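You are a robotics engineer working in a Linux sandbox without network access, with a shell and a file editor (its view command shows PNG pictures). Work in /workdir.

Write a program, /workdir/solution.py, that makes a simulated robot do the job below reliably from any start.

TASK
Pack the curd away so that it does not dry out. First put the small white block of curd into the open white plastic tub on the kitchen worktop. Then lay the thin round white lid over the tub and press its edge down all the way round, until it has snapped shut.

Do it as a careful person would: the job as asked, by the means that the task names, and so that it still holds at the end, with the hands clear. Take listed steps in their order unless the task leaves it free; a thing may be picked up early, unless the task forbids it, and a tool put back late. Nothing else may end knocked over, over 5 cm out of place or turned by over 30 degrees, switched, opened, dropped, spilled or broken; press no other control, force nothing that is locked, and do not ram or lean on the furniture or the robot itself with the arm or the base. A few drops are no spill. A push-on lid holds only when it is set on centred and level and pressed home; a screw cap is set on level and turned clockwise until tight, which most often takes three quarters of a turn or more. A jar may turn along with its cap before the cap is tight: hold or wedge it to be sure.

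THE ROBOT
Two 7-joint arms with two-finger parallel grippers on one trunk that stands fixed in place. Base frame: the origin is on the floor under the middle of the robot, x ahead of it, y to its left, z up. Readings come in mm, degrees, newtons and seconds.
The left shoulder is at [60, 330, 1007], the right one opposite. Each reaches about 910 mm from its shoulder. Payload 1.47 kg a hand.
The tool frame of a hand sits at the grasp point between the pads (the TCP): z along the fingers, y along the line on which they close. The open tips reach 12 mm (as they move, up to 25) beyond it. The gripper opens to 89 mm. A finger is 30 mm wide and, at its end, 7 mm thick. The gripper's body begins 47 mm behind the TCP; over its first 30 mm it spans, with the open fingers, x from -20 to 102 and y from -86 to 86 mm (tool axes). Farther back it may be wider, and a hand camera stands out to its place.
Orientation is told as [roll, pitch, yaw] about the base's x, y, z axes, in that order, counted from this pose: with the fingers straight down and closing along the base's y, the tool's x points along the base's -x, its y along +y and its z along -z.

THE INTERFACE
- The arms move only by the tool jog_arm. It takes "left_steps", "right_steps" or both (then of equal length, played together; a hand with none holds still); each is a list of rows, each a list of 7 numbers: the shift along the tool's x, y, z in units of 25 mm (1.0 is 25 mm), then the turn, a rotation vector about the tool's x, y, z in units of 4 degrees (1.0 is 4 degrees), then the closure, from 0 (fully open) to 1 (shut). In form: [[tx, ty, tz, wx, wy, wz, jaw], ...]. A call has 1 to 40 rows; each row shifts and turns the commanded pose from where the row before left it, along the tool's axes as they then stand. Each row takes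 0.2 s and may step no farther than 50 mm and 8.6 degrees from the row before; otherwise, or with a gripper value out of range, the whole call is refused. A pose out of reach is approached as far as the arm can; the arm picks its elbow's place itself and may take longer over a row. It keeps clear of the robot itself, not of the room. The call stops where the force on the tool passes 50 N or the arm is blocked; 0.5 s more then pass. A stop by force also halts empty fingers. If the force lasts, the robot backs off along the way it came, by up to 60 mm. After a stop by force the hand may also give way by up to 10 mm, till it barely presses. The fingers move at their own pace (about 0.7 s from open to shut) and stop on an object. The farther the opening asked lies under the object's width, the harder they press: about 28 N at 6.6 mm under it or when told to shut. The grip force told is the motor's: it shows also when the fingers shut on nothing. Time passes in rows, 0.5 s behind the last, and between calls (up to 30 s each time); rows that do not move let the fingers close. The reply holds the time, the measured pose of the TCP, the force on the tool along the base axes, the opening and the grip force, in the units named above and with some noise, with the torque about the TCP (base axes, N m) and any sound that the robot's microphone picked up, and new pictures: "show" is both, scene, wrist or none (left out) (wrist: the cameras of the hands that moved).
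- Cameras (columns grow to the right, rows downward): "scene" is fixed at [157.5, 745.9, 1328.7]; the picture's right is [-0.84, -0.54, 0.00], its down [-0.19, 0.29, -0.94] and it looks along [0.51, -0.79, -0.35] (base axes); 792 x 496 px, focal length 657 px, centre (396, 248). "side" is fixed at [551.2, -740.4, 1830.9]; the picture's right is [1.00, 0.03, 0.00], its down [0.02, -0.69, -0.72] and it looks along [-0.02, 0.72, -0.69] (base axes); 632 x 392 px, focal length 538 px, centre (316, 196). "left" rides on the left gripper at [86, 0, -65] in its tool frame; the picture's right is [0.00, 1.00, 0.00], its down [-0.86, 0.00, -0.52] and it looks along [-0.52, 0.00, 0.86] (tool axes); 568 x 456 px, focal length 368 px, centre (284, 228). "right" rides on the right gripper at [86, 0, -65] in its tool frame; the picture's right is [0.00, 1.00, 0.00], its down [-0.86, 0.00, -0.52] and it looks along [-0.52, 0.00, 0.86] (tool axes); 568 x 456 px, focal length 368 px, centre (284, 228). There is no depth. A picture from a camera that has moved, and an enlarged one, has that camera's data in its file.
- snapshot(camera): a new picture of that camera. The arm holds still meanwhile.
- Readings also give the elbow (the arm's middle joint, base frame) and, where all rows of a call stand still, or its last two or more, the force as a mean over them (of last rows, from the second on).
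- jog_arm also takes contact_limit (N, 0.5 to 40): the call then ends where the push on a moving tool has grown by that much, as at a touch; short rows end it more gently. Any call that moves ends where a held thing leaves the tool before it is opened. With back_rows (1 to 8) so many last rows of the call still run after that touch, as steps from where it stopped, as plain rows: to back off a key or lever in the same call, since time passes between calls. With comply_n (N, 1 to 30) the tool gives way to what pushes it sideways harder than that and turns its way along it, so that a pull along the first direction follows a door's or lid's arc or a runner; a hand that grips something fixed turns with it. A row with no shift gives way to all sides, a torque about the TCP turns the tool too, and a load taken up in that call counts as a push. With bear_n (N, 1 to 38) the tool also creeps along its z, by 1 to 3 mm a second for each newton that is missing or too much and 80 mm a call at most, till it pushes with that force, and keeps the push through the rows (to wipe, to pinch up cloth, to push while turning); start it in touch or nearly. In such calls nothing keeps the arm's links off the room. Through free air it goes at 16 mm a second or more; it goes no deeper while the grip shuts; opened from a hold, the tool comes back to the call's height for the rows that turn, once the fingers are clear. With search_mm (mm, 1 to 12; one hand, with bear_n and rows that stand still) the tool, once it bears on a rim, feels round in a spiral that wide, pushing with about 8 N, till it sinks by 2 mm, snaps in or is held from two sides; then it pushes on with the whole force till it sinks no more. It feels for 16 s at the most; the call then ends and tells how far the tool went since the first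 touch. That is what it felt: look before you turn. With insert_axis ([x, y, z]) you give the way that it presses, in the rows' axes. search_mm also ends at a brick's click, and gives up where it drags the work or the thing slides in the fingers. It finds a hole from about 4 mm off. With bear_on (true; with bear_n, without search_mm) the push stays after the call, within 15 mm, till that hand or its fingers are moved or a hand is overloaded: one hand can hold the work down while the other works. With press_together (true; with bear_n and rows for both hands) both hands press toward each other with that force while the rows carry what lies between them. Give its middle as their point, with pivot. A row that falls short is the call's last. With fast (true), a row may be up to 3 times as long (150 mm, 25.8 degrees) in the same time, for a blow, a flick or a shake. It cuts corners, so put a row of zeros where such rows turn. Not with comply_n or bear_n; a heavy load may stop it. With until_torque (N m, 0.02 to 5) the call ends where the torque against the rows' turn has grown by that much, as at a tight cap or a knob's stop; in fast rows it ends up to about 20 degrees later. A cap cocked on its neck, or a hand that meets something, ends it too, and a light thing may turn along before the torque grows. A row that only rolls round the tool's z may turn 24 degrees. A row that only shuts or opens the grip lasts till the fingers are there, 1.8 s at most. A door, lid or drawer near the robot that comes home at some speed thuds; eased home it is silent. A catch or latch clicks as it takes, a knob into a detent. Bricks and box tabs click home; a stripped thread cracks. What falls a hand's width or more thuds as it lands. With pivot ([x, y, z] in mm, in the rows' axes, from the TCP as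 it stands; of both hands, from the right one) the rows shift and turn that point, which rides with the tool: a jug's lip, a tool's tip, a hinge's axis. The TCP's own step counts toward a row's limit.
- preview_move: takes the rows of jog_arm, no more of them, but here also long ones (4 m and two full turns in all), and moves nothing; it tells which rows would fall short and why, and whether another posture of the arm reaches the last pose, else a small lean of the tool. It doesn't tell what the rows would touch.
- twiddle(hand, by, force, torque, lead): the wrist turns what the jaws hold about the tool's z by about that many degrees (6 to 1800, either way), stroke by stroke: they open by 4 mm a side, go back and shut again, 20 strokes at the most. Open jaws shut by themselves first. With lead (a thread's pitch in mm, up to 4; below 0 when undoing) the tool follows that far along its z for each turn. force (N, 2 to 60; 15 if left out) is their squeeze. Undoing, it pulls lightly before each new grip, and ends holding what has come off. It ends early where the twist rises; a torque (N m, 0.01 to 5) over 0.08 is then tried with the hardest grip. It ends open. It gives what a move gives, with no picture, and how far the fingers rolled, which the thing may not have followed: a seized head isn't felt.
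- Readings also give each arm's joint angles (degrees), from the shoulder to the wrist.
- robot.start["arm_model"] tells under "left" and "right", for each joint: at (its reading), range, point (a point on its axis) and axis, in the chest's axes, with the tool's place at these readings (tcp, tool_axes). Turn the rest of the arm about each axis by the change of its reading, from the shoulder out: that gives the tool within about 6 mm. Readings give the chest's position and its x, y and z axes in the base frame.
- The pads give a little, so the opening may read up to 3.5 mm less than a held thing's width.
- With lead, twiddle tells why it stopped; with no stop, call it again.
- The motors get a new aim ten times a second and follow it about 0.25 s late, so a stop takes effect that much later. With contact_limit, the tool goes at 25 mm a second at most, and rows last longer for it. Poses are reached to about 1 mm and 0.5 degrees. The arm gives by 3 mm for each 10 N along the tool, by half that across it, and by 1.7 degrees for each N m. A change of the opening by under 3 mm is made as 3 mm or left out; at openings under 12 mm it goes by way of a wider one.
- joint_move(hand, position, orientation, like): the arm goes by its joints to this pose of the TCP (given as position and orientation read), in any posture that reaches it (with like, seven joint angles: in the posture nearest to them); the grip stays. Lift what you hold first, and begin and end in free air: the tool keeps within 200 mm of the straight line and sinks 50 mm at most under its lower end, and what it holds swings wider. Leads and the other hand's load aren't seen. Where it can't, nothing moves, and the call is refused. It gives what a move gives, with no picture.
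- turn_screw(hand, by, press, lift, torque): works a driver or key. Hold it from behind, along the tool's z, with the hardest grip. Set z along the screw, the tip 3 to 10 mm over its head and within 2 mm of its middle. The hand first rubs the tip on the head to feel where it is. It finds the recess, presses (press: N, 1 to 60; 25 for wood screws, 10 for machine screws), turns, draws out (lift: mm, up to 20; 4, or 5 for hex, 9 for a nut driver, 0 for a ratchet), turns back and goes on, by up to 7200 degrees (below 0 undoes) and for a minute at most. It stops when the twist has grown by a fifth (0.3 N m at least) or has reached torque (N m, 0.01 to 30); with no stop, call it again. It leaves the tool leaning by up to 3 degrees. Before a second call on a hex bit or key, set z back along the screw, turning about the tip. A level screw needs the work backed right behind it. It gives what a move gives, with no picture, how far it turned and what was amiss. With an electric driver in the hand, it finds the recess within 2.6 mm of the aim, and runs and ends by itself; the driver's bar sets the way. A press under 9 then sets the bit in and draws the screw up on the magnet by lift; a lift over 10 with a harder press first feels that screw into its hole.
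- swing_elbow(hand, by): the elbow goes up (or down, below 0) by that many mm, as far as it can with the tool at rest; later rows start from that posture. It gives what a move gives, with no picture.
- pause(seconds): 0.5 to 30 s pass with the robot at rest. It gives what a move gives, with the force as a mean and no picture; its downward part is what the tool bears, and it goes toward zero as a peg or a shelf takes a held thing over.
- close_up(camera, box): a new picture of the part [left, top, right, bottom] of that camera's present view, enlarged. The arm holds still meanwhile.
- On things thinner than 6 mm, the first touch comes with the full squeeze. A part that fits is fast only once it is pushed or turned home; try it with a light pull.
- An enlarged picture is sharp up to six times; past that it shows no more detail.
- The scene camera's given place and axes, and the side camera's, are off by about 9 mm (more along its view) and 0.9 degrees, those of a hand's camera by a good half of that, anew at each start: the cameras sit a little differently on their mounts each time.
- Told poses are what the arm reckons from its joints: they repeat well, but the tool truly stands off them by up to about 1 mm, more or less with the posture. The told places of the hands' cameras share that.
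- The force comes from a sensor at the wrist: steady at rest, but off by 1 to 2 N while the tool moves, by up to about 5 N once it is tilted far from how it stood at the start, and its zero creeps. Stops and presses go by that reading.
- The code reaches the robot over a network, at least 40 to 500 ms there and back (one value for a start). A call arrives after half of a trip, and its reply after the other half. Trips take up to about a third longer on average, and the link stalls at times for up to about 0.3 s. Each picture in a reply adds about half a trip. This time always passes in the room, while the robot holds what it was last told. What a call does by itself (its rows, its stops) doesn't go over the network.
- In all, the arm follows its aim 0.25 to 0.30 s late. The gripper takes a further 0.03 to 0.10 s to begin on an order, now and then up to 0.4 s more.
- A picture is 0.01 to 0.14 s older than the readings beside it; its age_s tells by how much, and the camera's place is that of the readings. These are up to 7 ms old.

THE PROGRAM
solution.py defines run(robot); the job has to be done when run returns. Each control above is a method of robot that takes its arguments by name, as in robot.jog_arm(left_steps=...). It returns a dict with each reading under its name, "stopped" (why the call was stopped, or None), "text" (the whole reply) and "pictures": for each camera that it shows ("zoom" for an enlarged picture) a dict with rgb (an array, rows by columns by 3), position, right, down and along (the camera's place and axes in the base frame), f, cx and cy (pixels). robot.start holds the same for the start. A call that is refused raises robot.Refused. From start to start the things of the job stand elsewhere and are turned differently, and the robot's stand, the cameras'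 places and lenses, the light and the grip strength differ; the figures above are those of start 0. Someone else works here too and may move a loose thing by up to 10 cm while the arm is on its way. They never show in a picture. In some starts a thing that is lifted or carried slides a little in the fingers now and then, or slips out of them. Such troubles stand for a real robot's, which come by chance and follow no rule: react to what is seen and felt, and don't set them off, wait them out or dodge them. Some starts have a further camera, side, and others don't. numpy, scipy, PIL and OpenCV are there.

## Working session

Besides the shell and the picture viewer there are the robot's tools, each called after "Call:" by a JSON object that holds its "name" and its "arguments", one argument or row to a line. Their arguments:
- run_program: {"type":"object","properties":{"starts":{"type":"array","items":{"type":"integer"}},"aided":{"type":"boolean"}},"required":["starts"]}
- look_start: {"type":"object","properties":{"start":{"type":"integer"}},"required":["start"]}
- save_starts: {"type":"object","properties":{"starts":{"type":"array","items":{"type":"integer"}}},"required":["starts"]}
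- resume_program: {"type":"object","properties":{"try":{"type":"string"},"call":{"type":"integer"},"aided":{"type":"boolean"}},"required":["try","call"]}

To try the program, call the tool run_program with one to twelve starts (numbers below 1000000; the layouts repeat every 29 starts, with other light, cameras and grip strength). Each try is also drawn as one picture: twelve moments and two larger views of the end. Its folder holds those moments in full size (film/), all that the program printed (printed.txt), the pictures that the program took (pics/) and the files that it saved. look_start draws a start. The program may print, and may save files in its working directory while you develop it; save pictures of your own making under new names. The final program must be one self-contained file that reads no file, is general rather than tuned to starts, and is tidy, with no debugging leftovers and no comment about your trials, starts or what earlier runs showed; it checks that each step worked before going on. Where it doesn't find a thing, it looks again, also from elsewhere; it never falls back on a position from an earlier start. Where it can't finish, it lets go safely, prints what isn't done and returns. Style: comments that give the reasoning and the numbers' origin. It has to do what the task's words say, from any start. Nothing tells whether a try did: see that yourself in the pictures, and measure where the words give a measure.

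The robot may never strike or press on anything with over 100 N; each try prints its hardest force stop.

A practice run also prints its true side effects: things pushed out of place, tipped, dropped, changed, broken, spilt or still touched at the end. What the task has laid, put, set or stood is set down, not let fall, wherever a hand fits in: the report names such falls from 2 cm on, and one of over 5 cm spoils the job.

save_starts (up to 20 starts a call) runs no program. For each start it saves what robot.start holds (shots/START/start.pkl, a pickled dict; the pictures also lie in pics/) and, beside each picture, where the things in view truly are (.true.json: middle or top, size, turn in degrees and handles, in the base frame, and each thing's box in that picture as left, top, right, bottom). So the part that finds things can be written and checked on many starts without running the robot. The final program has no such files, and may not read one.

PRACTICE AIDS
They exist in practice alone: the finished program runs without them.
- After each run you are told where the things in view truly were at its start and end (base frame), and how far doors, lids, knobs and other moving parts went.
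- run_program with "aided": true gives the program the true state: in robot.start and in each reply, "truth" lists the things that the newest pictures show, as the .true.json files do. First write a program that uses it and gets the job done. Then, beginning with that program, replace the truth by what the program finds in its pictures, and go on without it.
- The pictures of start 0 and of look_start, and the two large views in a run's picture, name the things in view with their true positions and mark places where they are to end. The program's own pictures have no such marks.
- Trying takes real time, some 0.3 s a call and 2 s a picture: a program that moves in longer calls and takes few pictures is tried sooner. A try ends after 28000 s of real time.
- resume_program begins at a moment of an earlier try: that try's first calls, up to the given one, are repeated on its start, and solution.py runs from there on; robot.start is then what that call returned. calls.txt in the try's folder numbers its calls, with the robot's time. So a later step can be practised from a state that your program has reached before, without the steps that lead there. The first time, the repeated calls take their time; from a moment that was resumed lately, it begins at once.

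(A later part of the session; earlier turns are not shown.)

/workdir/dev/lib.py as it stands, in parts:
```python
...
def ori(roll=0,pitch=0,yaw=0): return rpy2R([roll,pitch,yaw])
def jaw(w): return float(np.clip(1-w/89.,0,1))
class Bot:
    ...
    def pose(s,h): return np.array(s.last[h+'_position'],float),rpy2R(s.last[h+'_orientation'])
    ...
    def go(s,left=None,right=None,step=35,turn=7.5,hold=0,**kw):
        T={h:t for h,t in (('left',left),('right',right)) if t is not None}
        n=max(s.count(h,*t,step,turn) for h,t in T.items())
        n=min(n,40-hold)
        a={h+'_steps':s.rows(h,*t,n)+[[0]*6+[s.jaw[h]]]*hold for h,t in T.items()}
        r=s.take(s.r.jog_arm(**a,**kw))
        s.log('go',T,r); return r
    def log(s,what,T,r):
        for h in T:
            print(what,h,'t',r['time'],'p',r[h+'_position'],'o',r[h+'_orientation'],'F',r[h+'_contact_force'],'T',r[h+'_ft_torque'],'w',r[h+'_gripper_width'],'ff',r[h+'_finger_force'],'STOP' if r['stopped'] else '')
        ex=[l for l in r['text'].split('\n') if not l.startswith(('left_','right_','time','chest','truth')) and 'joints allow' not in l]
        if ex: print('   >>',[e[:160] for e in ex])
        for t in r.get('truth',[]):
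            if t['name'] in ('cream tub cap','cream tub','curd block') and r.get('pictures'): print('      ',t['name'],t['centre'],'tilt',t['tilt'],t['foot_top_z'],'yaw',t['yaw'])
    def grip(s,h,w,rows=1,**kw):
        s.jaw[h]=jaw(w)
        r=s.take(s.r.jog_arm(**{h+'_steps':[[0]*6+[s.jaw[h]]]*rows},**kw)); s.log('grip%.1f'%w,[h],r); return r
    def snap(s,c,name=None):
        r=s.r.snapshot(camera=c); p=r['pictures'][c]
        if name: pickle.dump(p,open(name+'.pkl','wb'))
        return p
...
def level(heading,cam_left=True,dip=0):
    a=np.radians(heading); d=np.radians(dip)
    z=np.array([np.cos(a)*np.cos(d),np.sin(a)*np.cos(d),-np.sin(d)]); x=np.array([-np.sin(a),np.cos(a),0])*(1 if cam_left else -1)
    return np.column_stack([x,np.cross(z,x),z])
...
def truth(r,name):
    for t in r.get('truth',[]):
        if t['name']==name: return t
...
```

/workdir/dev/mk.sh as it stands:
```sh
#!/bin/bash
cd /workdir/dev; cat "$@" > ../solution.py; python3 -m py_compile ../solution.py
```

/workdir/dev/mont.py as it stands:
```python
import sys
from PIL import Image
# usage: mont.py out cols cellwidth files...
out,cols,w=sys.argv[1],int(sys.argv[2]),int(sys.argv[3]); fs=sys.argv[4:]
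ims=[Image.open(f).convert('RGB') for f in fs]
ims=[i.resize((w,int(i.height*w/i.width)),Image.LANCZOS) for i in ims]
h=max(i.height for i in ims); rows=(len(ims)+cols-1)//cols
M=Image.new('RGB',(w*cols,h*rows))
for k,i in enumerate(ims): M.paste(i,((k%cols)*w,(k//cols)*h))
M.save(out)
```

View /workdir/z.png

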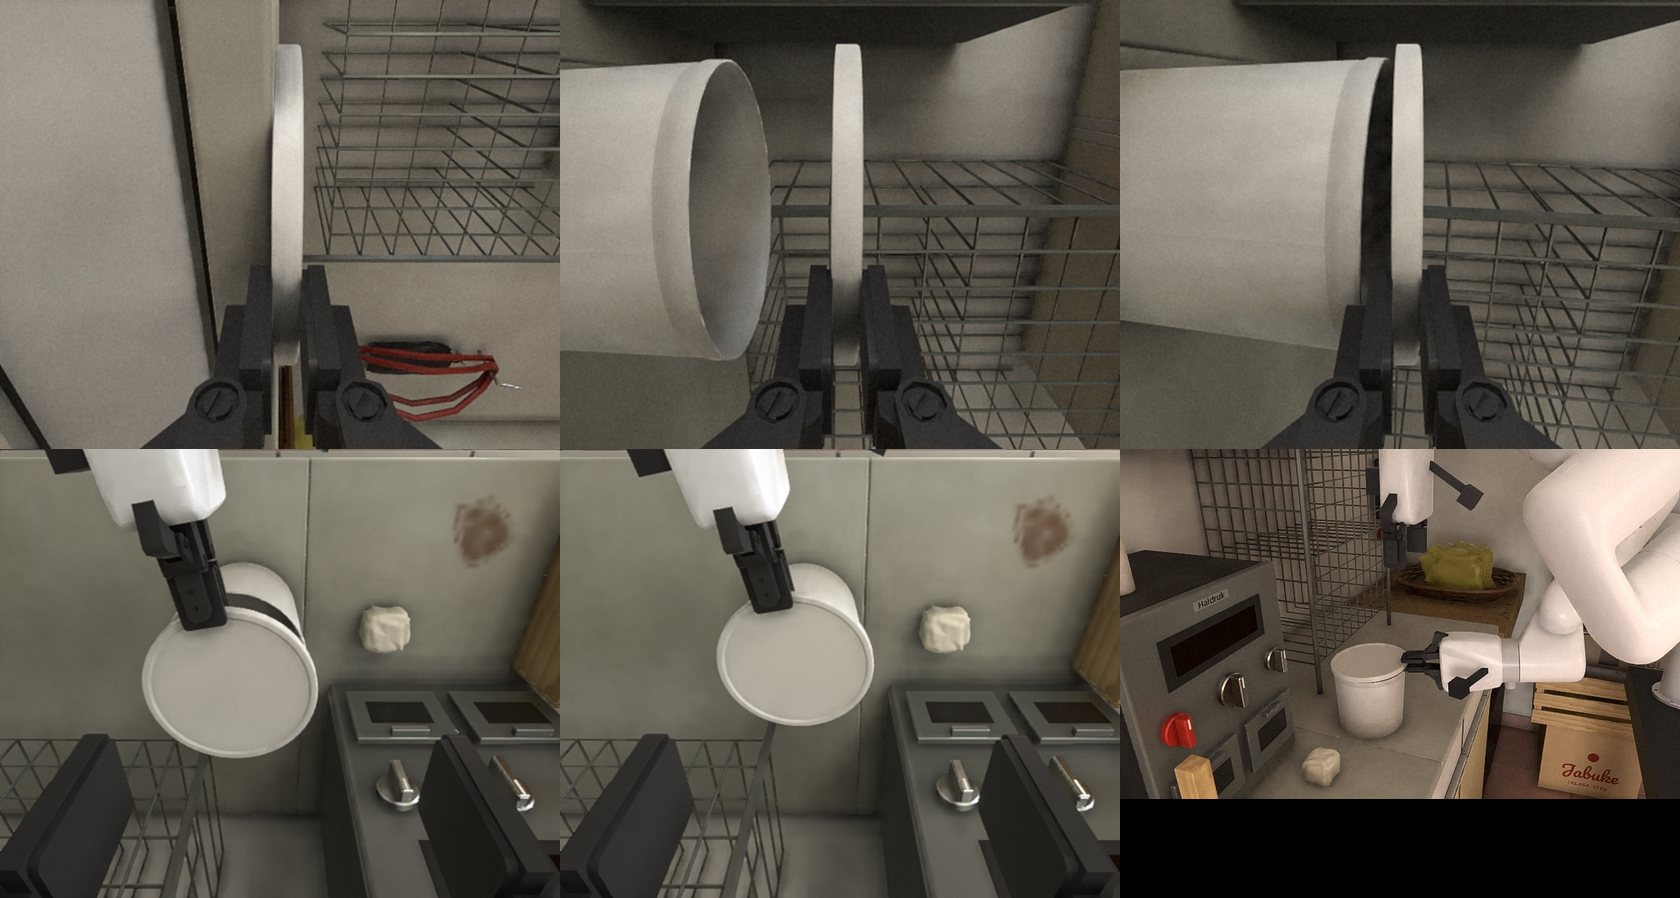

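```bash
cd /workdir/dev; cat > e4.py <<'E'
def run(robot):
    b=Bot(robot)
    hd=10;u=level(hd)[:,2]
    p,R=b.pose('right')
    b.jaw['right']=jaw(14)
    b.go(right=(p+[0,0,2.5],R),hold=3,show='both')
    p,R=b.pose('right')
    b.go(right=(p-u*25,R),step=3,show='both')
    b.go(right=(p-u*60+[0,0,-9],level(hd)),step=10,show='both')
    b.go(right=(p-u*150+[0,-100,100],level(hd)),show='both')
    b.jaw['left']=1
    b.go(left=([630,129,1050],ori(0,0,0)))
    b.go(left=([622,129,995],ori(0,0,0)))
    b.go(left=([622,129,960],ori(0,0,0)),step=2,contact_limit=3,show='both')
    for f in (5,10,15,20,30):
        p,R=b.pose('left')
        b.go(left=(p,R),hold=8,bear_n=f,show='scene')
E
./mk.sh lib.py e4.py
```

```text
(no output)
```

Call:
{"name": "resume_program", "arguments": {
  "try": "005_start6",
  "call": 16,
  "aided": true
}}

```text
start 6: the program ran to its end; ended at 57 s after 12 calls; force stops 0; side effects: cheese tub/cap is still touched; picture: runs/006_start6/film.png
truly, at the start (base frame, mm): curd block middle [701.0, 295.0, 850.0], turned 91.0 degrees; cream tub middle [686.0, 129.0, 891.0], turned 82.0 degrees; stereo tuning knob middle [777.0, 278.0, 1020.0], turned to 0.0 degrees (shut 0.0, open 270.0); cream tub cap middle [630.0, -100.0, 835.0], turned 180.0 degrees; stereo volume knob middle [778.0, 373.0, 1020.0], turned to 0.0 degrees (shut 0.0, open 240.0)
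truly, at the end (base frame, mm): curd block middle [701.0, 295.0, 850.0], turned 91.0 degrees; cream tub middle [688.0, 128.0, 891.0], turned 82.0 degrees; cream tub cap middle [680.0, 127.0, 955.0], turned -170.0 degrees; stereo tuning knob middle [777.0, 278.0, 1020.0], turned to 0.0 degrees (shut 0.0, open 270.0); far cassette flap middle [781.0, 308.0, 911.0], turned to -0.0 degrees (shut 0.0, open 38.0); middle kitchen drawer middle [708.0, 210.0, 725.0], slid to 0.0 (shut 0.0, open 343.0); stereo volume knob middle [778.0, 373.0, 1020.0], turned to 0.0 degrees (shut 0.0, open 240.0); near cassette flap middle [781.0, 438.0, 911.0], turned to -0.0 degrees (shut 0.0, open 38.0); stereo power knob middle [777.0, 468.0, 1020.0], turned to 0.0 degrees (shut 0.0, open 70.0); stereo middle [919.0, 373.0, 998.0], turned -90.0 degrees; far kitchen drawer middle [707.0, -210.0, 725.0], slid to 0.0 (shut 0.0, open 343.0)
truly, parts that move: stereo tuning knob turns from 0 (shut) to 270 (open) degrees: 0 at the start, 0 to 0 on the way, 0 at the end; stereo volume knob turns from 0 (shut) to 240 (open) degrees: 0 at the start, 0 to 0 on the way, 0 at the end; far kitchen drawer slides from 0 (shut) to 343 (open) mm: 0 at the start, 0 to 0 on the way, 0 at the end; middle kitchen drawer slides from 0 (shut) to 343 (open) mm: 0 at the start, 0 to 0 on the way, 0 at the end; far cassette flap turns from 0 (shut) to 38 (open) degrees: -0 at the start, -0 to -0 on the way, -0 at the end; stereo power knob turns from 0 (shut) to 70 (open) degrees: 0 at the start, 0 to 0 on the way, 0 at the end; near cassette flap turns from 0 (shut) to 38 (open) degrees: -0 at the start, -0 to -0 on the way, -0 at the end
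tilt 0 [830.0, 952.0] yaw 82.0
       cream tub cap [677.0, 129.0, 955.0] tilt 5 [944.0, 967.0] yaw -172.0
go left t 41.3 p [629.6, 129.3, 1049.8] o [0.0, 0.1, 0.0] F [0.1, -0.3, 0.5] T [0.04, 0.01, 0.01] w 0.0 ff 17.8 
go left t 42.2 p [622.4, 128.7, 994.6] o [0.0, 0.0, 0.0] F [-0.1, -0.2, 0.2] T [0.02, -0.01, 0.02] w 0.0 ff 18.0 
go left t 44.8 p [622.4, 129.4, 981.1] o [0.0, 0.0, 0.0] F [-0.3, 0.1, 1.4] T [0.03, -0.02, 0.01] w 0.0 ff 16.5 STOP
   >> ["stopped in row 10 (left hand): the force on the tool changed by as much as was asked; the commanded pose now lies on the row's line, as far along as the tool go"]
       curd block [701.0, 295.0, 850.0] tilt 0 [830.0, 870.0] yaw 91.0
       cream tub [687.0, 129.0, 891.0] tilt 0 [830.0, 952.0] yaw 82.0
       cream tub cap [678.0, 129.0, 955.0] tilt 5 [944.0, 967.0] yaw -172.0
go left t 47.2 p [622.5, 129.0, 980.7] o [-0.1, -0.2, 0.0] F [-0.6, 0.3, 4.9] T [0.03, -0.07, 0.02] w 0.0 ff 15.6 
       curd block [701.0, 295.0, 850.0] tilt 0 [830.0, 870.0] yaw 91.0
       cream tub [687.0, 129.0, 891.0] tilt 0 [830.0, 952.0] yaw 82.0
       cream tub cap [678.0, 129.0, 955.0] tilt 5 [944.0, 967.0] yaw -172.0
go left t 49.6 p [623.0, 128.5, 980.4] o [-0.1, -0.5, 0.0] F [-0.6, 0.7, 9.4] T [0.04, -0.1, 0.03] w 0.0 ff 15.6 
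       curd block [701.0, 295.0, 850.0] tilt 0 [830.0, 870.0] yaw 91.0
       cream tub [687.0, 129.0, 891.0] tilt 0 [830.0, 952.0] yaw 82.0
       cream tub cap [678.0, 129.0, 955.0] tilt 5 [944.0, 967.0] yaw -171.0
go left t 52.0 p [623.4, 127.9, 980.1] o [-0.2, -0.9, 0.1] F [-1.8, 1.9, 14.8] T [0.01, -0.16, 0.07] w 0.0 ff 16.5 
       curd block [701.0, 295.0, 850.0] tilt 0 [830.0, 870.0] yaw 91.0
       cream tub [687.0, 128.0, 891.0] tilt 0 [830.0, 952.0] yaw 82.0
       cream tub cap [679.0, 128.0, 955.0] tilt 5 [944.0, 967.0] yaw -171.0
go left t 54.4 p [623.6, 127.1, 979.8] o [-0.3, -1.3, 0.1] F [-1.9, 1.8, 19.9] T [0.08, -0.3, 0.07] w 0.0 ff 16.1 
       curd block [701.0, 295.0, 850.0] tilt 0 [830.0, 870.0] yaw 91.0
       cream tub [688.0, 128.0, 891.0] tilt 0 [830.0, 952.0] yaw 82.0
       cream tub cap [679.0, 128.0, 955.0] tilt 5 [944.0, 967.0] yaw -171.0
go left t 56.8 p [624.5, 126.3, 979.3] o [-0.5, -1.9, 0.2] F [-3.4, 2.8, 29.6] T [0.06, -0.41, 0.12] w 0.0 ff 16.0 
       curd block [701.0, 295.0, 850.0] tilt 0 [830.0, 870.0] yaw 91.0
       cream tub [688.0, 128.0, 891.0] tilt 0 [830.0, 952.0] yaw 82.0
       cream tub cap [680.0, 127.0, 955.0] tilt 5 [943.0, 966.0] yaw -170.0
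```

```bash
cd /workdir/runs/006_start6; grep -v "curd block" printed.txt | head -16 | cut -c1-200; cat calls.txt | tail -12 | tr '\n' ';'; python3 /workdir/dev/mont.py /workdir/z.png 3 500 $(ls pics/*right.png | grep -v 000_ | tail -4 | head -3)
```

```text
go right t 33.9 p [601.7, 114.0, 969.9] o [83.7, 0.0, -79.9] F [-0.1, -0.2, -0.2] T [0.02, -0.04, 0.03] w 13.5 ff 0.1 
       cream tub [687.0, 129.0, 891.0] tilt 0 [830.0, 952.0] yaw 82.0
       cream tub cap [682.0, 130.0, 962.0] tilt 4 [952.0, 971.0] yaw -171.0
go right t 36.3 p [577.0, 110.4, 970.4] o [83.7, 0.0, -79.9] F [0.1, -0.3, 0.0] T [0.01, -0.01, 0.05] w 13.5 ff 0.1 
       cream tub [687.0, 129.0, 891.0] tilt 0 [830.0, 952.0] yaw 82.0
       cream tub cap [677.0, 129.0, 955.0] tilt 5 [944.0, 967.0] yaw -172.0
go right t 37.8 p [542.4, 102.4, 961.2] o [90.2, -0.2, -80.1] F [0.2, -0.8, -0.2] T [0.0, -0.02, 0.09] w 13.5 ff 0.1 
       cream tub [687.0, 129.0, 891.0] tilt 0 [830.0, 952.0] yaw 82.0
       cream tub cap [677.0, 129.0, 955.0] tilt 5 [944.0, 967.0] yaw -172.0
go right t 39.8 p [454.0, -12.0, 1069.0] o [90.0, 0.3, -79.9] F [-0.1, -0.2, 0.1] T [0.0, 0.01, 0.03] w 13.5 ff 0.1 
       cream tub [687.0, 129.0, 891.0] tilt 0 [830.0, 952.0] yaw 82.0
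       cream tub cap [677.0, 129.0, 955.0] tilt 5 [944.0, 967.0] yaw -172.0
go left t 41.3 p [629.6, 129.3, 1049.8] o [0.0, 0.1, 0.0] F [0.1, -0.3, 0.5] T [0.04, 0.01, 0.01] w 0.0 ff 17.8 
go left t 42.2 p [622.4, 128.7, 994.6] o [0.0, 0.0, 0.0] F [-0.1, -0.2, 0.2] T [0.02, -0.01, 0.02] w 0.0 ff 18.0 
go left t 44.8 p [622.4, 129.4, 981.1] o [0.0, 0.0, 0.0] F [-0.3, 0.1, 1.4] T [0.03, -0.02, 0.01] w 0.0 ff 16.5 STOP
   >> ["stopped in row 10 (left hand): the force on the tool changed by as much as was asked; the commanded pose now lies on the row's line, as far along as the tool go"]
17 33.9 s jog_arm;18 36.3 s jog_arm;19 37.8 s jog_arm;20 39.8 s jog_arm;21 41.3 s jog_arm;22 42.2 s jog_arm;23 44.8 s jog_arm;24 47.2 s jog_arm;25 49.6 s jog_arm;26 52.0 s jog_arm;27 54.4 s jog_arm;28 56.8 s jog_arm;
```

View /workdir/z.png

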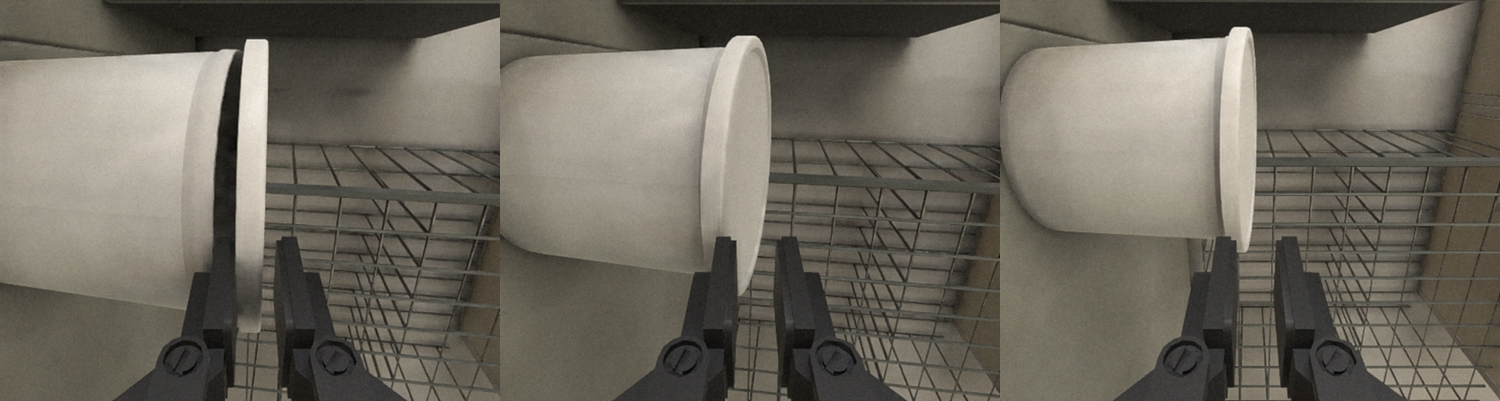

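```bash
cd /workdir/dev; python3 - <<'E'
s=open('lib.py').read()
i=s.index("    def log(");j=s.index("    def grip(")
s=s[:i]+'''    def log(s,what,T,r):
        f=lambda v:','.join('%g'%x for x in v)
        tr=' | '.join('%s %s t%s z%s'%(t['name'][-3:],f(t['centre']),t['tilt'],f(t['foot_top_z'])) for t in r.get('truth',[]) if t['name'] in s.watch)
        for h in T:
            print(what,h[0],r['time'],'p',f(r[h+'_position']),'o',f(r[h+'_orientation']),'F',f(r[h+'_contact_force']),'w',r[h+'_gripper_width'],'ff',r[h+'_finger_force'],'STOP' if r['stopped'] else '','|',tr)
        ex=[l for l in r['text'].split('\\n') if not l.startswith(('left_','right_','time','chest','truth')) and 'joints allow' not in l and 'as much as was asked' not in l]
        if ex: print('   >>',[e[:200] for e in ex])
    watch=('cream tub cap','cream tub')
'''+s[j:]
open('lib.py','w').write(s)
E
cat > e5.py <<'E'
def run(robot):
    b=Bot(robot)
    hd=10;u=level(hd)[:,2]
    C=np.array([687,129,0.])
    b.grip('right',0,show='scene')
    for d in (84,80,78,76,74,72,71,70,69):
        b.go(right=(C-u*(d+24.2)+[0,0,950],level(hd)),step=3,hold=1)
    b.go(right=(C-u*120+[0,0,956],level(hd)),step=10,show='wrist')
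    p,_=b.pose('right')
    b.go(right=(p-u*100+[0,-100,100],level(hd)),show='scene')
    b.jaw['left']=1
    b.go(left=([630,129,1050],ori(0,0,0)))
    b.go(left=([622,129,995],ori(0,0,0)))
    b.go(left=([622,129,960],ori(0,0,0)),step=2,contact_limit=3)
    for f in (5,10,15,20,30):
        p,R=b.pose('left')
        b.go(left=(p,R),hold=8,bear_n=f)
E
./mk.sh lib.py e5.py
```

```text
(no output)
```

Call:
{"name": "resume_program", "arguments": {
  "try": "006_start6",
  "call": 19,
  "aided": true
}}

```text
start 6: the program ran to its end; ended at 70 s after 20 calls; force stops 0; side effects: cheese tub/cap is still touched; picture: runs/007_start6/film.png
truly, at the start (base frame, mm): curd block middle [701.0, 295.0, 850.0], turned 91.0 degrees; cream tub middle [686.0, 129.0, 891.0], turned 82.0 degrees; stereo tuning knob middle [777.0, 278.0, 1020.0], turned to 0.0 degrees (shut 0.0, open 270.0); cream tub cap middle [630.0, -100.0, 835.0], turned 180.0 degrees; stereo volume knob middle [778.0, 373.0, 1020.0], turned to 0.0 degrees (shut 0.0, open 240.0)
truly, at the end (base frame, mm): curd block middle [701.0, 295.0, 850.0], turned 91.0 degrees; cream tub middle [691.0, 128.0, 891.0], turned 82.0 degrees; cream tub cap middle [691.0, 127.0, 952.0], turned -171.0 degrees; stereo tuning knob middle [777.0, 278.0, 1020.0], turned to 0.0 degrees (shut 0.0, open 270.0); far cassette flap middle [781.0, 308.0, 911.0], turned to -0.0 degrees (shut 0.0, open 38.0); middle kitchen drawer middle [708.0, 210.0, 725.0], slid to 0.0 (shut 0.0, open 343.0); stereo volume knob middle [778.0, 373.0, 1020.0], turned to 0.0 degrees (shut 0.0, open 240.0); near cassette flap middle [781.0, 438.0, 911.0], turned to -0.0 degrees (shut 0.0, open 38.0); stereo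 power knob middle [777.0, 468.0, 1020.0], turned to 0.0 degrees (shut 0.0, open 70.0); stereo middle [919.0, 373.0, 998.0], turned -90.0 degrees; far kitchen drawer middle [707.0, -210.0, 725.0], slid to 0.0 (shut 0.0, open 343.0)
truly, parts that move: stereo tuning knob turns from 0 (shut) to 270 (open) degrees: 0 at the start, 0 to 0 on the way, 0 at the end; stereo volume knob turns from 0 (shut) to 240 (open) degrees: 0 at the start, 0 to 0 on the way, 0 at the end; far cassette flap turns from 0 (shut) to 38 (open) degrees: -0 at the start, -0 to -0 on the way, -0 at the end; middle kitchen drawer slides from 0 (shut) to 343 (open) mm: 0 at the start, 0 to 0 on the way, 0 at the end; near cassette flap turns from 0 (shut) to 38 (open) degrees: -0 at the start, -0 to -0 on the way, -0 at the end; stereo power knob turns from 0 (shut) to 70 (open) degrees: 0 at the start, 0 to 0 on the way, 0 at the end; far kitchen drawer slides from 0 (shut) to 343 (open) mm: 0 at the start, 0 to 0 on the way, 0 at the end
0.1,0 w 0.0 ff 18.3  | tub 687,129,891 t0 z830,952 | cap 677,129,955 t5 z944,967
go r 43.5 p 584.1,110.5,950.9 o 90.1,-0.2,-80.1 F -0.5,-0.4,0.1 w 0.0 ff 17.5  | tub 687,129,891 t0 z830,952 | cap 678,130,957 t6 z944,970
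go r 44.4 p 585.9,111.1,949.6 o 89.8,0,-79.9 F -0.1,-0.6,-0.1 w 0.0 ff 17.7  | tub 688,129,891 t0 z830,952 | cap 680,130,955 t5 z944,967
go r 45.4 p 588.4,111.5,949.8 o 89.8,0,-79.9 F 0.1,-0.2,-0.1 w 0.0 ff 17.7  | tub 688,129,891 t0 z830,952 | cap 682,130,955 t4 z944,966
go r 46.4 p 590.2,112.2,949.9 o 90.3,0.1,-79.9 F 0.1,-0.3,-0.1 w 0.0 ff 17.6  | tub 688,129,891 t0 z830,952 | cap 684,130,955 t4 z944,966
go r 47.3 p 593.2,112.3,950.2 o 89.8,0,-79.9 F 0,-0.3,-0.1 w 0.0 ff 17.4  | tub 688,129,891 t0 z830,952 | cap 687,129,955 t3 z946,965
go r 48.3 p 593.1,112.3,950.2 o 89.8,0,-79.9 F 0,-0.2,-0.3 w 0.0 ff 18.1  | tub 688,129,891 t0 z830,952 | cap 687,129,955 t3 z946,965
go r 49.3 p 593.8,112.9,949.9 o 90.3,0.1,-80.4 F -0.1,-0.2,-0.1 w 0.0 ff 18.2  | tub 688,129,891 t0 z830,952 | cap 688,129,952 t0 z948,957
go r 50.3 p 594.4,112.9,950.1 o 89.8,0,-79.9 F -0.1,-0.3,-0.1 w 0.0 ff 17.8  | tub 689,129,891 t0 z830,952 | cap 689,129,952 t0 z948,957
go r 51.4 p 569.2,108.3,955.9 o 89.8,0,-79.8 F 0.2,-0.2,-0.2 w 0.0 ff 18.1  | tub 689,129,891 t0 z830,952 | cap 689,129,952 t0 z948,957
go r 53.2 p 469.7,-9.4,1054.4 o 90.2,0,-79.8 F 0,-0.1,-0.1 w 0.0 ff 17.8  | tub 689,129,891 t0 z830,952 | cap 689,129,952 t0 z948,957
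go l 54.6 p 629.6,129.8,1050 o 0.1,0.1,0 F 0.4,0.1,0.6 w 0.0 ff 12.5  | tub 689,129,891 t0 z830,952 | cap 689,129,952 t0 z948,957
go l 55.8 p 622,128.1,995 o 0,0,0 F 0.1,0.2,0.1 w 0.0 ff 13.1  | tub 689,129,891 t0 z830,952 | cap 689,129,952 t0 z948,957
go l 58.3 p 622.6,128.8,981.3 o 0,0,0 F -0.2,0.4,1.5 w 0.0 ff 16.1 STOP | tub 689,129,891 t0 z830,952 | cap 689,129,952 t0 z948,957
go l 60.7 p 622.7,128.5,980.9 o 0,-0.2,0 F -1,0.4,5 w 0.0 ff 15.9  | tub 689,129,891 t0 z830,952 | cap 689,129,953 t1 z947,959
go l 63.0 p 622.7,128.3,979.4 o -0.1,-0.5,0 F -1.1,0.7,9.4 w 0.0 ff 15.5  | tub 689,129,891 t0 z830,952 | cap 689,129,952 t2 z946,959
go l 65.4 p 623.1,127.8,979.4 o -0.2,-0.7,0.1 F -2.1,1.3,14.3 w 0.0 ff 16.2  | tub 690,129,891 t0 z830,952 | cap 690,129,952 t2 z945,959
go l 67.8 p 623.5,127.3,979.1 o -0.2,-1,0.1 F -3.2,2.8,20.6 w 0.0 ff 15.9  | tub 690,128,891 t0 z830,952 | cap 690,128,952 t2 z945,959
go l 70.2 p 623.8,126.3,978.8 o -0.4,-1.5,0.2 F -3.2,3.3,29.8 w 0.0 ff 16.0  | tub 691,128,891 t0 z830,952 | cap 691,127,952 t2 z945,960
```

```bash
cd /workdir/runs/; cat $(ls -d 0* | tail -1)/printed.txt | head -14 | cut -c1-220
```

```text
grip0.0 r 38.9 p 542,103.2,961.2 o 90.1,-0.2,-80.1 F 0,-0.2,-0.1 w 0.0 ff 17.6  | tub 687,129,891 t0 z830,952 | cap 677,129,955 t5 z944,967
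go r 42.5 p 581.6,110.2,949.2 o 90,0.3,-80.1 F -0.1,-0.1,0 w 0.0 ff 18.3  | tub 687,129,891 t0 z830,952 | cap 677,129,955 t5 z944,967
go r 43.5 p 584.1,110.5,950.9 o 90.1,-0.2,-80.1 F -0.5,-0.4,0.1 w 0.0 ff 17.5  | tub 687,129,891 t0 z830,952 | cap 678,130,957 t6 z944,970
go r 44.4 p 585.9,111.1,949.6 o 89.8,0,-79.9 F -0.1,-0.6,-0.1 w 0.0 ff 17.7  | tub 688,129,891 t0 z830,952 | cap 680,130,955 t5 z944,967
go r 45.4 p 588.4,111.5,949.8 o 89.8,0,-79.9 F 0.1,-0.2,-0.1 w 0.0 ff 17.7  | tub 688,129,891 t0 z830,952 | cap 682,130,955 t4 z944,966
go r 46.4 p 590.2,112.2,949.9 o 90.3,0.1,-79.9 F 0.1,-0.3,-0.1 w 0.0 ff 17.6  | tub 688,129,891 t0 z830,952 | cap 684,130,955 t4 z944,966
go r 47.3 p 593.2,112.3,950.2 o 89.8,0,-79.9 F 0,-0.3,-0.1 w 0.0 ff 17.4  | tub 688,129,891 t0 z830,952 | cap 687,129,955 t3 z946,965
go r 48.3 p 593.1,112.3,950.2 o 89.8,0,-79.9 F 0,-0.2,-0.3 w 0.0 ff 18.1  | tub 688,129,891 t0 z830,952 | cap 687,129,955 t3 z946,965
go r 49.3 p 593.8,112.9,949.9 o 90.3,0.1,-80.4 F -0.1,-0.2,-0.1 w 0.0 ff 18.2  | tub 688,129,891 t0 z830,952 | cap 688,129,952 t0 z948,957
go r 50.3 p 594.4,112.9,950.1 o 89.8,0,-79.9 F -0.1,-0.3,-0.1 w 0.0 ff 17.8  | tub 689,129,891 t0 z830,952 | cap 689,129,952 t0 z948,957
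go r 51.4 p 569.2,108.3,955.9 o 89.8,0,-79.8 F 0.2,-0.2,-0.2 w 0.0 ff 18.1  | tub 689,129,891 t0 z830,952 | cap 689,129,952 t0 z948,957
go r 53.2 p 469.7,-9.4,1054.4 o 90.2,0,-79.8 F 0,-0.1,-0.1 w 0.0 ff 17.8  | tub 689,129,891 t0 z830,952 | cap 689,129,952 t0 z948,957
go l 54.6 p 629.6,129.8,1050 o 0.1,0.1,0 F 0.4,0.1,0.6 w 0.0 ff 12.5  | tub 689,129,891 t0 z830,952 | cap 689,129,952 t0 z948,957
go l 55.8 p 622,128.1,995 o 0,0,0 F 0.1,0.2,0.1 w 0.0 ff 13.1  | tub 689,129,891 t0 z830,952 | cap 689,129,952 t0 z948,957
```

```bash
cd /workdir/dev; tail -10 ../runs/007_start6/calls.txt | tr '\n' ';'; cat > e6.py <<'E'
def run(robot):
    b=Bot(robot); b.watch=('cream tub cap',)
    b.jaw['left']=1
    b.snap('scene')
    C=np.array([689,129,0.])
    for a in (180,135,90,45,0,-45,-90,-135,180):
        q=C+64*np.array([np.cos(np.radians(a)),np.sin(np.radians(a)),0])
        R=ori(0,-15,0); t=R[:,2]*24
        b.go(left=(q-t+[0,0,972],R))
        b.go(left=(q-t+[0,0,950],R),step=3,contact_limit=3)
        p,R=b.pose('left')
        b.go(left=(p,R),hold=6,bear_n=25)
        b.go(left=(p+[0,0,12],R))
E
./mk.sh lib.py e6.py
```

```text
30 51.4 s jog_arm;31 53.2 s jog_arm;32 54.6 s jog_arm;33 55.8 s jog_arm;34 58.3 s jog_arm;35 60.7 s jog_arm;36 63.0 s jog_arm;37 65.4 s jog_arm;38 67.8 s jog_arm;39 70.2 s jog_arm;
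```

Call:
{"name": "resume_program", "arguments": {
  "try": "007_start6",
  "call": 32,
  "aided": true
}}

```text
start 6: the program ran to its end; ended at 104 s after 37 calls; force stops 0; side effects: cheese tub was pushed out of place; cheese tub/cap is still touched; picture: runs/008_start6/film.png
truly, at the start (base frame, mm): curd block middle [701.0, 295.0, 850.0], turned 91.0 degrees; cream tub middle [686.0, 129.0, 891.0], turned 82.0 degrees; stereo tuning knob middle [777.0, 278.0, 1020.0], turned to 0.0 degrees (shut 0.0, open 270.0); cream tub cap middle [630.0, -100.0, 835.0], turned 180.0 degrees; stereo volume knob middle [778.0, 373.0, 1020.0], turned to 0.0 degrees (shut 0.0, open 240.0)
truly, at the end (base frame, mm): curd block middle [701.0, 295.0, 850.0], turned 91.0 degrees; cheese tub top [673.0, 73.0, 837.0], turned 67.0 degrees; cream tub middle [670.0, 75.0, 894.0], turned 67.0 degrees; cream tub cap middle [668.0, 77.0, 954.0], turned 172.0 degrees; stereo tuning knob middle [777.0, 278.0, 1020.0], turned to 0.0 degrees (shut 0.0, open 270.0); far cassette flap middle [781.0, 308.0, 911.0], turned to -0.0 degrees (shut 0.0, open 38.0); middle kitchen drawer middle [708.0, 210.0, 725.0], slid to 0.0 (shut 0.0, open 343.0); stereo volume knob middle [778.0, 373.0, 1020.0], turned to 0.0 degrees (shut 0.0, open 240.0); near cassette flap middle [781.0, 438.0, 911.0], turned to -0.0 degrees (shut 0.0, open 38.0); stereo power knob middle [777.0, 468.0, 1020.0], turned to 0.0 degrees (shut 0.0, open 70.0); stereo middle [919.0, 373.0, 998.0], turned -90.0 degrees; far kitchen drawer middle [707.0, -210.0, 725.0], slid to 0.0 (shut 0.0, open 343.0)
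truly, parts that move: stereo tuning knob turns from 0 (shut) to 270 (open) degrees: 0 at the start, 0 to 0 on the way, 0 at the end; stereo volume knob turns from 0 (shut) to 240 (open) degrees: 0 at the start, 0 to 0 on the way, 0 at the end; far cassette flap turns from 0 (shut) to 38 (open) degrees: -0 at the start, -0 to -0 on the way, -0 at the end; middle kitchen drawer slides from 0 (shut) to 343 (open) mm: 0 at the start, 0 to 0 on the way, 0 at the end; near cassette flap turns from 0 (shut) to 38 (open) degrees: -0 at the start, -0 to -0 on the way, -0 at the end; stereo power knob turns from 0 (shut) to 70 (open) degrees: 0 at the start, 0 to 0 on the way, 0 at the end; far kitchen drawer slides from 0 (shut) to 343 (open) mm: 0 at the start, 0 to 0 on the way, 0 at the end
1.6 w 0.0 ff 13.1  | cap 724,124,952 t0 z948,957
go l 74.7 p 727.3,173.2,984.5 o 0.1,-14.7,-0.1 F -0.4,0.3,2.7 w 0.0 ff 15.6 STOP | cap 724,124,952 t0 z948,957
go l 76.7 p 732.6,173.4,982.4 o -0.3,-15.5,-0.1 F -5.2,2.3,23.3 w 0.0 ff 16.4  | cap 729,124,952 t2 z945,959
go l 77.4 p 728.7,174.9,983.8 o 0.3,-14.8,0.2 F 1.7,1,8.3 w 0.0 ff 15.9  | cap 726,126,955 t4 z944,966
go l 78.4 p 746.4,129,988 o 0.4,-14.2,0.2 F 0.2,0.5,1.5 w 0.0 ff 13.3  | cap 735,96,952 t0 z948,957
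go l 79.7 p 746.2,127.4,984.5 o 0,-14.5,-0.1 F -0.4,0.9,2.5 w 0.0 ff 15.4 STOP | cap 735,97,952 t0 z948,957
go l 81.6 p 750.4,127.3,982.4 o -0.7,-15.3,0.1 F -3.5,1.9,24 w 0.0 ff 15.9  | cap 739,96,951 t1 z946,957
   >> ['heard: snap']
go l 82.4 p 748,127.2,982.9 o 0.4,-14.4,-0.2 F 1.4,0.5,7.4 w 0.0 ff 16.1  | cap 737,96,951 t0 z946,956
go l 83.4 p 727.4,84.8,989.3 o 0.3,-14.7,-0.3 F -0.3,0.6,1.5 w 0.0 ff 13.0  | cap 723,71,951 t0 z946,956
go l 85.0 p 727.6,83.6,983.2 o 0.2,-14.6,-0.3 F -0.4,0.5,2.4 w 0.0 ff 16.2 STOP | cap 724,71,951 t0 z946,956
go l 87.0 p 731.6,82.5,982.6 o -0.6,-15.4,0.3 F -5.8,2.3,24.2 w 0.0 ff 16.2  | cap 728,69,951 t0 z946,956
go l 87.7 p 729.7,83.7,983 o 0.4,-14.7,-0.4 F 2.2,-0.4,10 w 0.0 ff 16.0  | cap 726,71,951 t0 z946,956
go l 88.9 p 682,66.4,988.7 o 0.5,-14.4,-0.3 F -0.2,0,1.8 w 0.0 ff 13.1  | cap 693,58,951 t0 z946,956
go l 90.3 p 682.7,65.5,983.1 o 0,-14.4,-0.1 F -0.1,0.5,2.5 w 0.0 ff 16.0 STOP | cap 694,59,951 t0 z946,956
go l 92.3 p 686.3,63.8,982.7 o -0.4,-14.9,-0.2 F -5.8,3.4,24.4 w 0.0 ff 16.2  | cap 697,57,951 t0 z946,956
go l 93.1 p 683.7,65.8,982.7 o 0.2,-14.6,0 F 0.3,-0.8,9.2 w 0.0 ff 16.4  | cap 695,59,951 t0 z946,956
go l 94.2 p 637.3,84.5,989.3 o 0.4,-14.5,0 F -0.3,0.4,1.7 w 0.0 ff 13.7  | cap 666,71,951 t0 z946,956
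go l 95.7 p 637.8,85.1,983.1 o -0.1,-14.6,0.2 F -0.4,0.6,2.3 w 0.0 ff 15.4 STOP | cap 666,71,951 t0 z946,956
go l 97.6 p 641.5,82.2,982.5 o -0.3,-15.5,0 F -5.5,3.8,23.5 w 0.0 ff 16.1  | cap 670,68,951 t0 z946,956
go l 98.4 p 638.8,85.2,983.4 o -0.4,-14.5,0.5 F -0.2,-1.3,8.7 w 0.0 ff 15.7  | cap 667,71,953 t2 z945,962
go l 99.4 p 618.2,131,990.7 o 0.4,-14.5,-0.3 F -0.3,0.3,1.4 w 0.0 ff 13.3  | cap 668,75,951 t0 z946,956
go l 101.2 p 619.1,129.3,980.5 o 0.5,-14.9,-0.3 F -0.5,0.1,3.1 w 0.0 ff 13.3 STOP | cap 668,75,951 t0 z946,956
go l 103.1 p 624.2,127.7,979.1 o -0.2,-15.7,0.4 F -5.7,3.3,25.7 w 0.0 ff 15.6  | cap 673,73,951 t0 z946,957
go l 103.9 p 619.4,131.3,979.1 o 0.9,-14.2,-0.4 F -0.3,0.4,5.1 w 0.0 ff 13.0  | cap 668,77,954 t3 z944,964
```

```bash
cd /workdir/runs/; cat $(ls -d 0* | tail -1)/printed.txt | head -24 | cut -c1-220
```

```text
go l 55.9 p 619,128.7,995.7 o 0.1,-15,0.2 F -0.4,0.3,1.8 w 0.0 ff 13.2  | cap 689,129,952 t0 z948,957
go l 58.1 p 618.4,127.9,979.1 o 0,-14.9,-0.3 F -0.8,0.5,2.5 w 0.0 ff 12.6 STOP | cap 687,129,967 t15 z943,991
go l 60.1 p 623.5,125.2,977.8 o -0.3,-15.9,-0.3 F -5.8,2.1,23.2 w 0.0 ff 16.2  | cap 692,126,967 t15 z942,992
go l 60.8 p 618,129,978.4 o -0.2,-14.3,0 F -0.6,-0.7,5.6 w 0.0 ff 16.3  | cap 686,130,966 t14 z941,991
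go l 61.8 p 637.5,176,992.5 o 0.2,-14.6,-0.2 F -0.7,0.4,1.6 w 0.0 ff 13.4  | cap 693,135,955 t4 z944,966
go l 63.7 p 638.2,174,979.6 o 0.5,-15.1,-0.2 F -0.6,0.2,2.6 w 0.0 ff 13.9 STOP | cap 693,135,969 t16 z937,1001
go l 65.7 p 643.8,173.2,978 o -0.1,-16,-0.1 F -4.4,3.3,24.1 w 0.0 ff 15.9  | cap 699,135,969 t18 z935,1004
go l 66.5 p 637.2,175.4,978.3 o 0.4,-14.5,0.2 F -0.4,0.6,5.1 w 0.0 ff 13.5  | cap 692,137,967 t16 z936,998
go l 67.6 p 683.1,192.4,992.5 o 0.5,-14.6,-0.4 F -0.4,0.5,2.1 w 0.0 ff 13.2  | cap 703,134,955 t3 z945,965
go l 69.4 p 683.1,193,982.8 o 0,-14.9,-0.1 F -0.8,0.6,2.5 w 0.0 ff 13.0 STOP | cap 704,134,956 t5 z943,968
go l 71.4 p 688,191.6,981.5 o -0.2,-15.5,0 F -4.5,3.1,23.6 w 0.0 ff 15.5  | cap 709,133,956 t6 z942,971
go l 72.2 p 683.6,194.5,981.8 o 0.1,-14.7,-0.1 F 0.4,1.5,8.1 w 0.0 ff 16.2  | cap 704,136,959 t8 z940,977
go l 73.3 p 727.6,174.3,990.7 o 0.1,-14.6,-0.1 F -0.3,0.9,1.6 w 0.0 ff 13.1  | cap 724,124,952 t0 z948,957
go l 74.7 p 727.3,173.2,984.5 o 0.1,-14.7,-0.1 F -0.4,0.3,2.7 w 0.0 ff 15.6 STOP | cap 724,124,952 t0 z948,957
go l 76.7 p 732.6,173.4,982.4 o -0.3,-15.5,-0.1 F -5.2,2.3,23.3 w 0.0 ff 16.4  | cap 729,124,952 t2 z945,959
go l 77.4 p 728.7,174.9,983.8 o 0.3,-14.8,0.2 F 1.7,1,8.3 w 0.0 ff 15.9  | cap 726,126,955 t4 z944,966
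go l 78.4 p 746.4,129,988 o 0.4,-14.2,0.2 F 0.2,0.5,1.5 w 0.0 ff 13.3  | cap 735,96,952 t0 z948,957
go l 79.7 p 746.2,127.4,984.5 o 0,-14.5,-0.1 F -0.4,0.9,2.5 w 0.0 ff 15.4 STOP | cap 735,97,952 t0 z948,957
go l 81.6 p 750.4,127.3,982.4 o -0.7,-15.3,0.1 F -3.5,1.9,24 w 0.0 ff 15.9  | cap 739,96,951 t1 z946,957
   >> ['heard: snap']
go l 82.4 p 748,127.2,982.9 o 0.4,-14.4,-0.2 F 1.4,0.5,7.4 w 0.0 ff 16.1  | cap 737,96,951 t0 z946,956
go l 83.4 p 727.4,84.8,989.3 o 0.3,-14.7,-0.3 F -0.3,0.6,1.5 w 0.0 ff 13.0  | cap 723,71,951 t0 z946,956
go l 85.0 p 727.6,83.6,983.2 o 0.2,-14.6,-0.3 F -0.4,0.5,2.4 w 0.0 ff 16.2 STOP | cap 724,71,951 t0 z946,956
go l 87.0 p 731.6,82.5,982.6 o -0.6,-15.4,0.3 F -5.8,2.3,24.2 w 0.0 ff 16.2  | cap 728,69,951 t0 z946,956
```

```bash
cd /workdir/dev; cat > e7.py <<'E'
def run(robot):
    b=Bot(robot); b.watch=('cream tub cap',)
    b.jaw['left']=1
    r=robot.snapshot(camera='scene')
    R=ori(0,-15,0); t=R@np.array([14,0,24.])
    for a in (180,135,90,45,0,-45,-90,-135,180):
        C=np.array(truth(r,'cream tub cap')['centre'])*[1,1,0]
        q=C+55*np.array([np.cos(np.radians(a)),np.sin(np.radians(a)),0])
        b.go(left=(q-t+[0,0,970],R),hold=1)
        b.go(left=(q-t+[0,0,925],R),step=2,contact_limit=25)
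        p,_=b.pose('left')
        r=b.go(left=(p+[0,0,45],R),step=15)
    C=np.array(truth(r,'cream tub cap')['centre'])*[1,1,0]
    b.grip('left',89)
    t=R@np.array([14,0,12.])
    b.go(left=(C-t+[0,0,970],R),hold=1)
    b.go(left=(C-t+[0,0,945],R),step=2,contact_limit=2)
    for f in (4,7,10,13,16,20,25):
        p,_=b.pose('left')
        b.go(left=(p,None),hold=6,bear_n=f)
E
./mk.sh lib.py e7.py; cat > last.sh <<'E'
#!/bin/bash
cd /workdir/runs/; cat $(ls -d [0-9]* | tail -1)/printed.txt | head -${1:-30} | cut -c1-${2:-200}
E
chmod +x last.sh
```

```text
(no output)
```

Call:
{"name": "resume_program", "arguments": {
  "try": "007_start6",
  "call": 32,
  "aided": true
}}

```text
start 6: the program ran to its end; ended at 135 s after 38 calls; force stops 0; side effects: cheese tub/cap is still touched; picture: runs/009_start6/film.png
truly, at the start (base frame, mm): curd block middle [701.0, 295.0, 850.0], turned 91.0 degrees; cream tub middle [686.0, 129.0, 891.0], turned 82.0 degrees; stereo tuning knob middle [777.0, 278.0, 1020.0], turned to 0.0 degrees (shut 0.0, open 270.0); cream tub cap middle [630.0, -100.0, 835.0], turned 180.0 degrees; stereo volume knob middle [778.0, 373.0, 1020.0], turned to 0.0 degrees (shut 0.0, open 240.0)
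truly, at the end (base frame, mm): curd block middle [701.0, 295.0, 850.0], turned 91.0 degrees; cream tub middle [695.0, 125.0, 891.0], turned 81.0 degrees; cream tub cap middle [695.0, 125.0, 952.0], turned -171.0 degrees; stereo tuning knob middle [777.0, 278.0, 1020.0], turned to 0.0 degrees (shut 0.0, open 270.0); far cassette flap middle [781.0, 308.0, 911.0], turned to -0.0 degrees (shut 0.0, open 38.0); stereo volume knob middle [778.0, 373.0, 1020.0], turned to 0.0 degrees (shut 0.0, open 240.0); middle kitchen drawer middle [708.0, 210.0, 725.0], slid to 0.0 (shut 0.0, open 343.0); near cassette flap middle [781.0, 438.0, 911.0], turned to -0.0 degrees (shut 0.0, open 38.0); stereo middle [919.0, 373.0, 998.0], turned -90.0 degrees; stereo power knob middle [777.0, 468.0, 1020.0], turned to 0.0 degrees (shut 0.0, open 70.0); far kitchen drawer middle [707.0, -210.0, 725.0], slid to 0.0 (shut 0.0, open 343.0); glue bottle middle [880.0, 423.0, 1215.0], turned 180.0 degrees
truly, parts that move: stereo tuning knob turns from 0 (shut) to 270 (open) degrees: 0 at the start, 0 to 0 on the way, 0 at the end; stereo volume knob turns from 0 (shut) to 240 (open) degrees: 0 at the start, 0 to 0 on the way, 0 at the end; far cassette flap turns from 0 (shut) to 38 (open) degrees: -0 at the start, -0 to -0 on the way, -0 at the end; middle kitchen drawer slides from 0 (shut) to 343 (open) mm: 0 at the start, 0 to 0 on the way, 0 at the end; stereo power knob turns from 0 (shut) to 70 (open) degrees: 0 at the start, 0 to 0 on the way, 0 at the end; near cassette flap turns from 0 (shut) to 38 (open) degrees: -0 at the start, -0 to -0 on the way, -0 at the end; far kitchen drawer slides from 0 (shut) to 343 (open) mm: 0 at the start, 0 to 0 on the way, 0 at the end
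 692,127,953 t1 z947,959
go l 89.7 p 752.9,127.4,1027 o 0.2,-14,-0.2 F -0.3,0,1.9 w 0.0 ff 13.6  | cap 691,127,952 t0 z948,957
go l 90.9 p 737.9,88.8,997.1 o 0.3,-15.1,-0.1 F -0.1,0.6,1.7 w 0.0 ff 13.1  | cap 691,127,952 t0 z948,957
go l 95.3 p 738.9,88.2,983.6 o -0.6,-15.2,0.3 F -0.6,0.5,4.2 w 0.0 ff 15.7 STOP | cap 692,126,955 t4 z943,967
go l 96.6 p 738,90,1027.3 o 0,-15.1,-0.1 F -0.4,0.2,1.7 w 0.0 ff 13.8  | cap 691,127,952 t0 z948,957
go l 97.8 p 697.8,70.8,996.5 o 0.6,-15,-0.2 F -0.4,0.4,1.5 w 0.0 ff 12.8  | cap 691,127,952 t0 z948,957
go l 102.2 p 699.1,70.1,983.8 o -0.6,-14.9,0.1 F -0.6,0.7,5.5 w 0.0 ff 15.7 STOP | cap 691,126,955 t4 z944,966
go l 103.3 p 698.5,71,1026.4 o 0.4,-14.7,-0.1 F 0,0.4,1.5 w 0.0 ff 12.9  | cap 691,127,952 t0 z948,957
go l 104.5 p 659.5,87.8,996.4 o 0.3,-15.4,-0.1 F 0,0.4,1.8 w 0.0 ff 13.9  | cap 691,127,952 t0 z948,957
go l 108.8 p 659.4,86.3,983.5 o -0.2,-15.3,-0.2 F -0.5,0.5,4.7 w 0.0 ff 16.1 STOP | cap 691,126,955 t4 z943,967
go l 110.0 p 660.2,87,1027.1 o 0.1,-14.7,0.2 F -0.2,0.7,1.5 w 0.0 ff 13.4  | cap 691,127,955 t2 z946,963
go l 111.2 p 643.4,127.8,996.8 o 0.1,-14.8,0.2 F -0.3,0.4,1.7 w 0.0 ff 13.3  | cap 691,127,955 t2 z946,963
go l 115.4 p 643.2,127.1,983.8 o -0.5,-15.2,-0.2 F -1.3,0.4,5.8 w 0.0 ff 16.1 STOP | cap 691,127,955 t3 z944,966
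go l 116.6 p 643.4,127.1,1026.4 o 0.5,-14.9,0.2 F -0.3,0.5,1.8 w 0.0 ff 13.3  | cap 691,128,954 t3 z945,964
grip89.0 l 117.9 p 643.4,126.9,1026.5 o 0.5,-14.9,0.2 F -0.6,0.4,1.6 w 88.8 ff 0.0  | cap 691,128,954 t3 z945,964
go l 119.3 p 701.4,128.3,984.8 o 0,-15,-0.2 F -0.1,0.2,1.8 w 88.8 ff 0.0  | cap 691,128,954 t3 z945,964
go l 121.4 p 701.2,128.1,975.3 o 0,-15,-0.3 F -0.1,0.3,1.8 w 88.8 ff 0.0 STOP | cap 692,127,952 t0 z948,957
   >> ['heard: snap']
go l 123.4 p 701.8,128.1,972.7 o 0,-15.1,-0.3 F 0,0.5,3.9 w 88.8 ff 0.2  | cap 692,127,952 t0 z948,957
go l 125.4 p 702.3,127.9,972.4 o 0,-15,-0.3 F -1.2,0.8,6.6 w 88.8 ff 0.1  | cap 692,127,952 t0 z948,957
go l 127.4 p 702.8,127.6,972.3 o 0,-15.1,-0.3 F -2.1,1.4,9.4 w 89.1 ff 0.1  | cap 693,127,952 t0 z948,957
go l 129.3 p 703.2,127.4,972.4 o 0,-15.2,-0.3 F -2.2,1.9,12.9 w 89.1 ff 0.6  | cap 693,126,952 t0 z948,957
go l 131.3 p 703.5,127.2,972.3 o 0,-15.2,-0.3 F -2.8,2.1,15.4 w 89.1 ff 0.2  | cap 694,126,952 t0 z947,957
go l 133.3 p 704.6,126.6,972.2 o 0,-15.3,-0.3 F -3.6,2.2,19.4 w 89.1 ff 0.6  | cap 695,126,952 t0 z947,957
go l 135.2 p 705.2,126.5,971.9 o 0,-15.4,-0.3 F -4.5,2.8,25.7 w 89.1 ff 0.7  | cap 695,125,952 t0 z947,957
```

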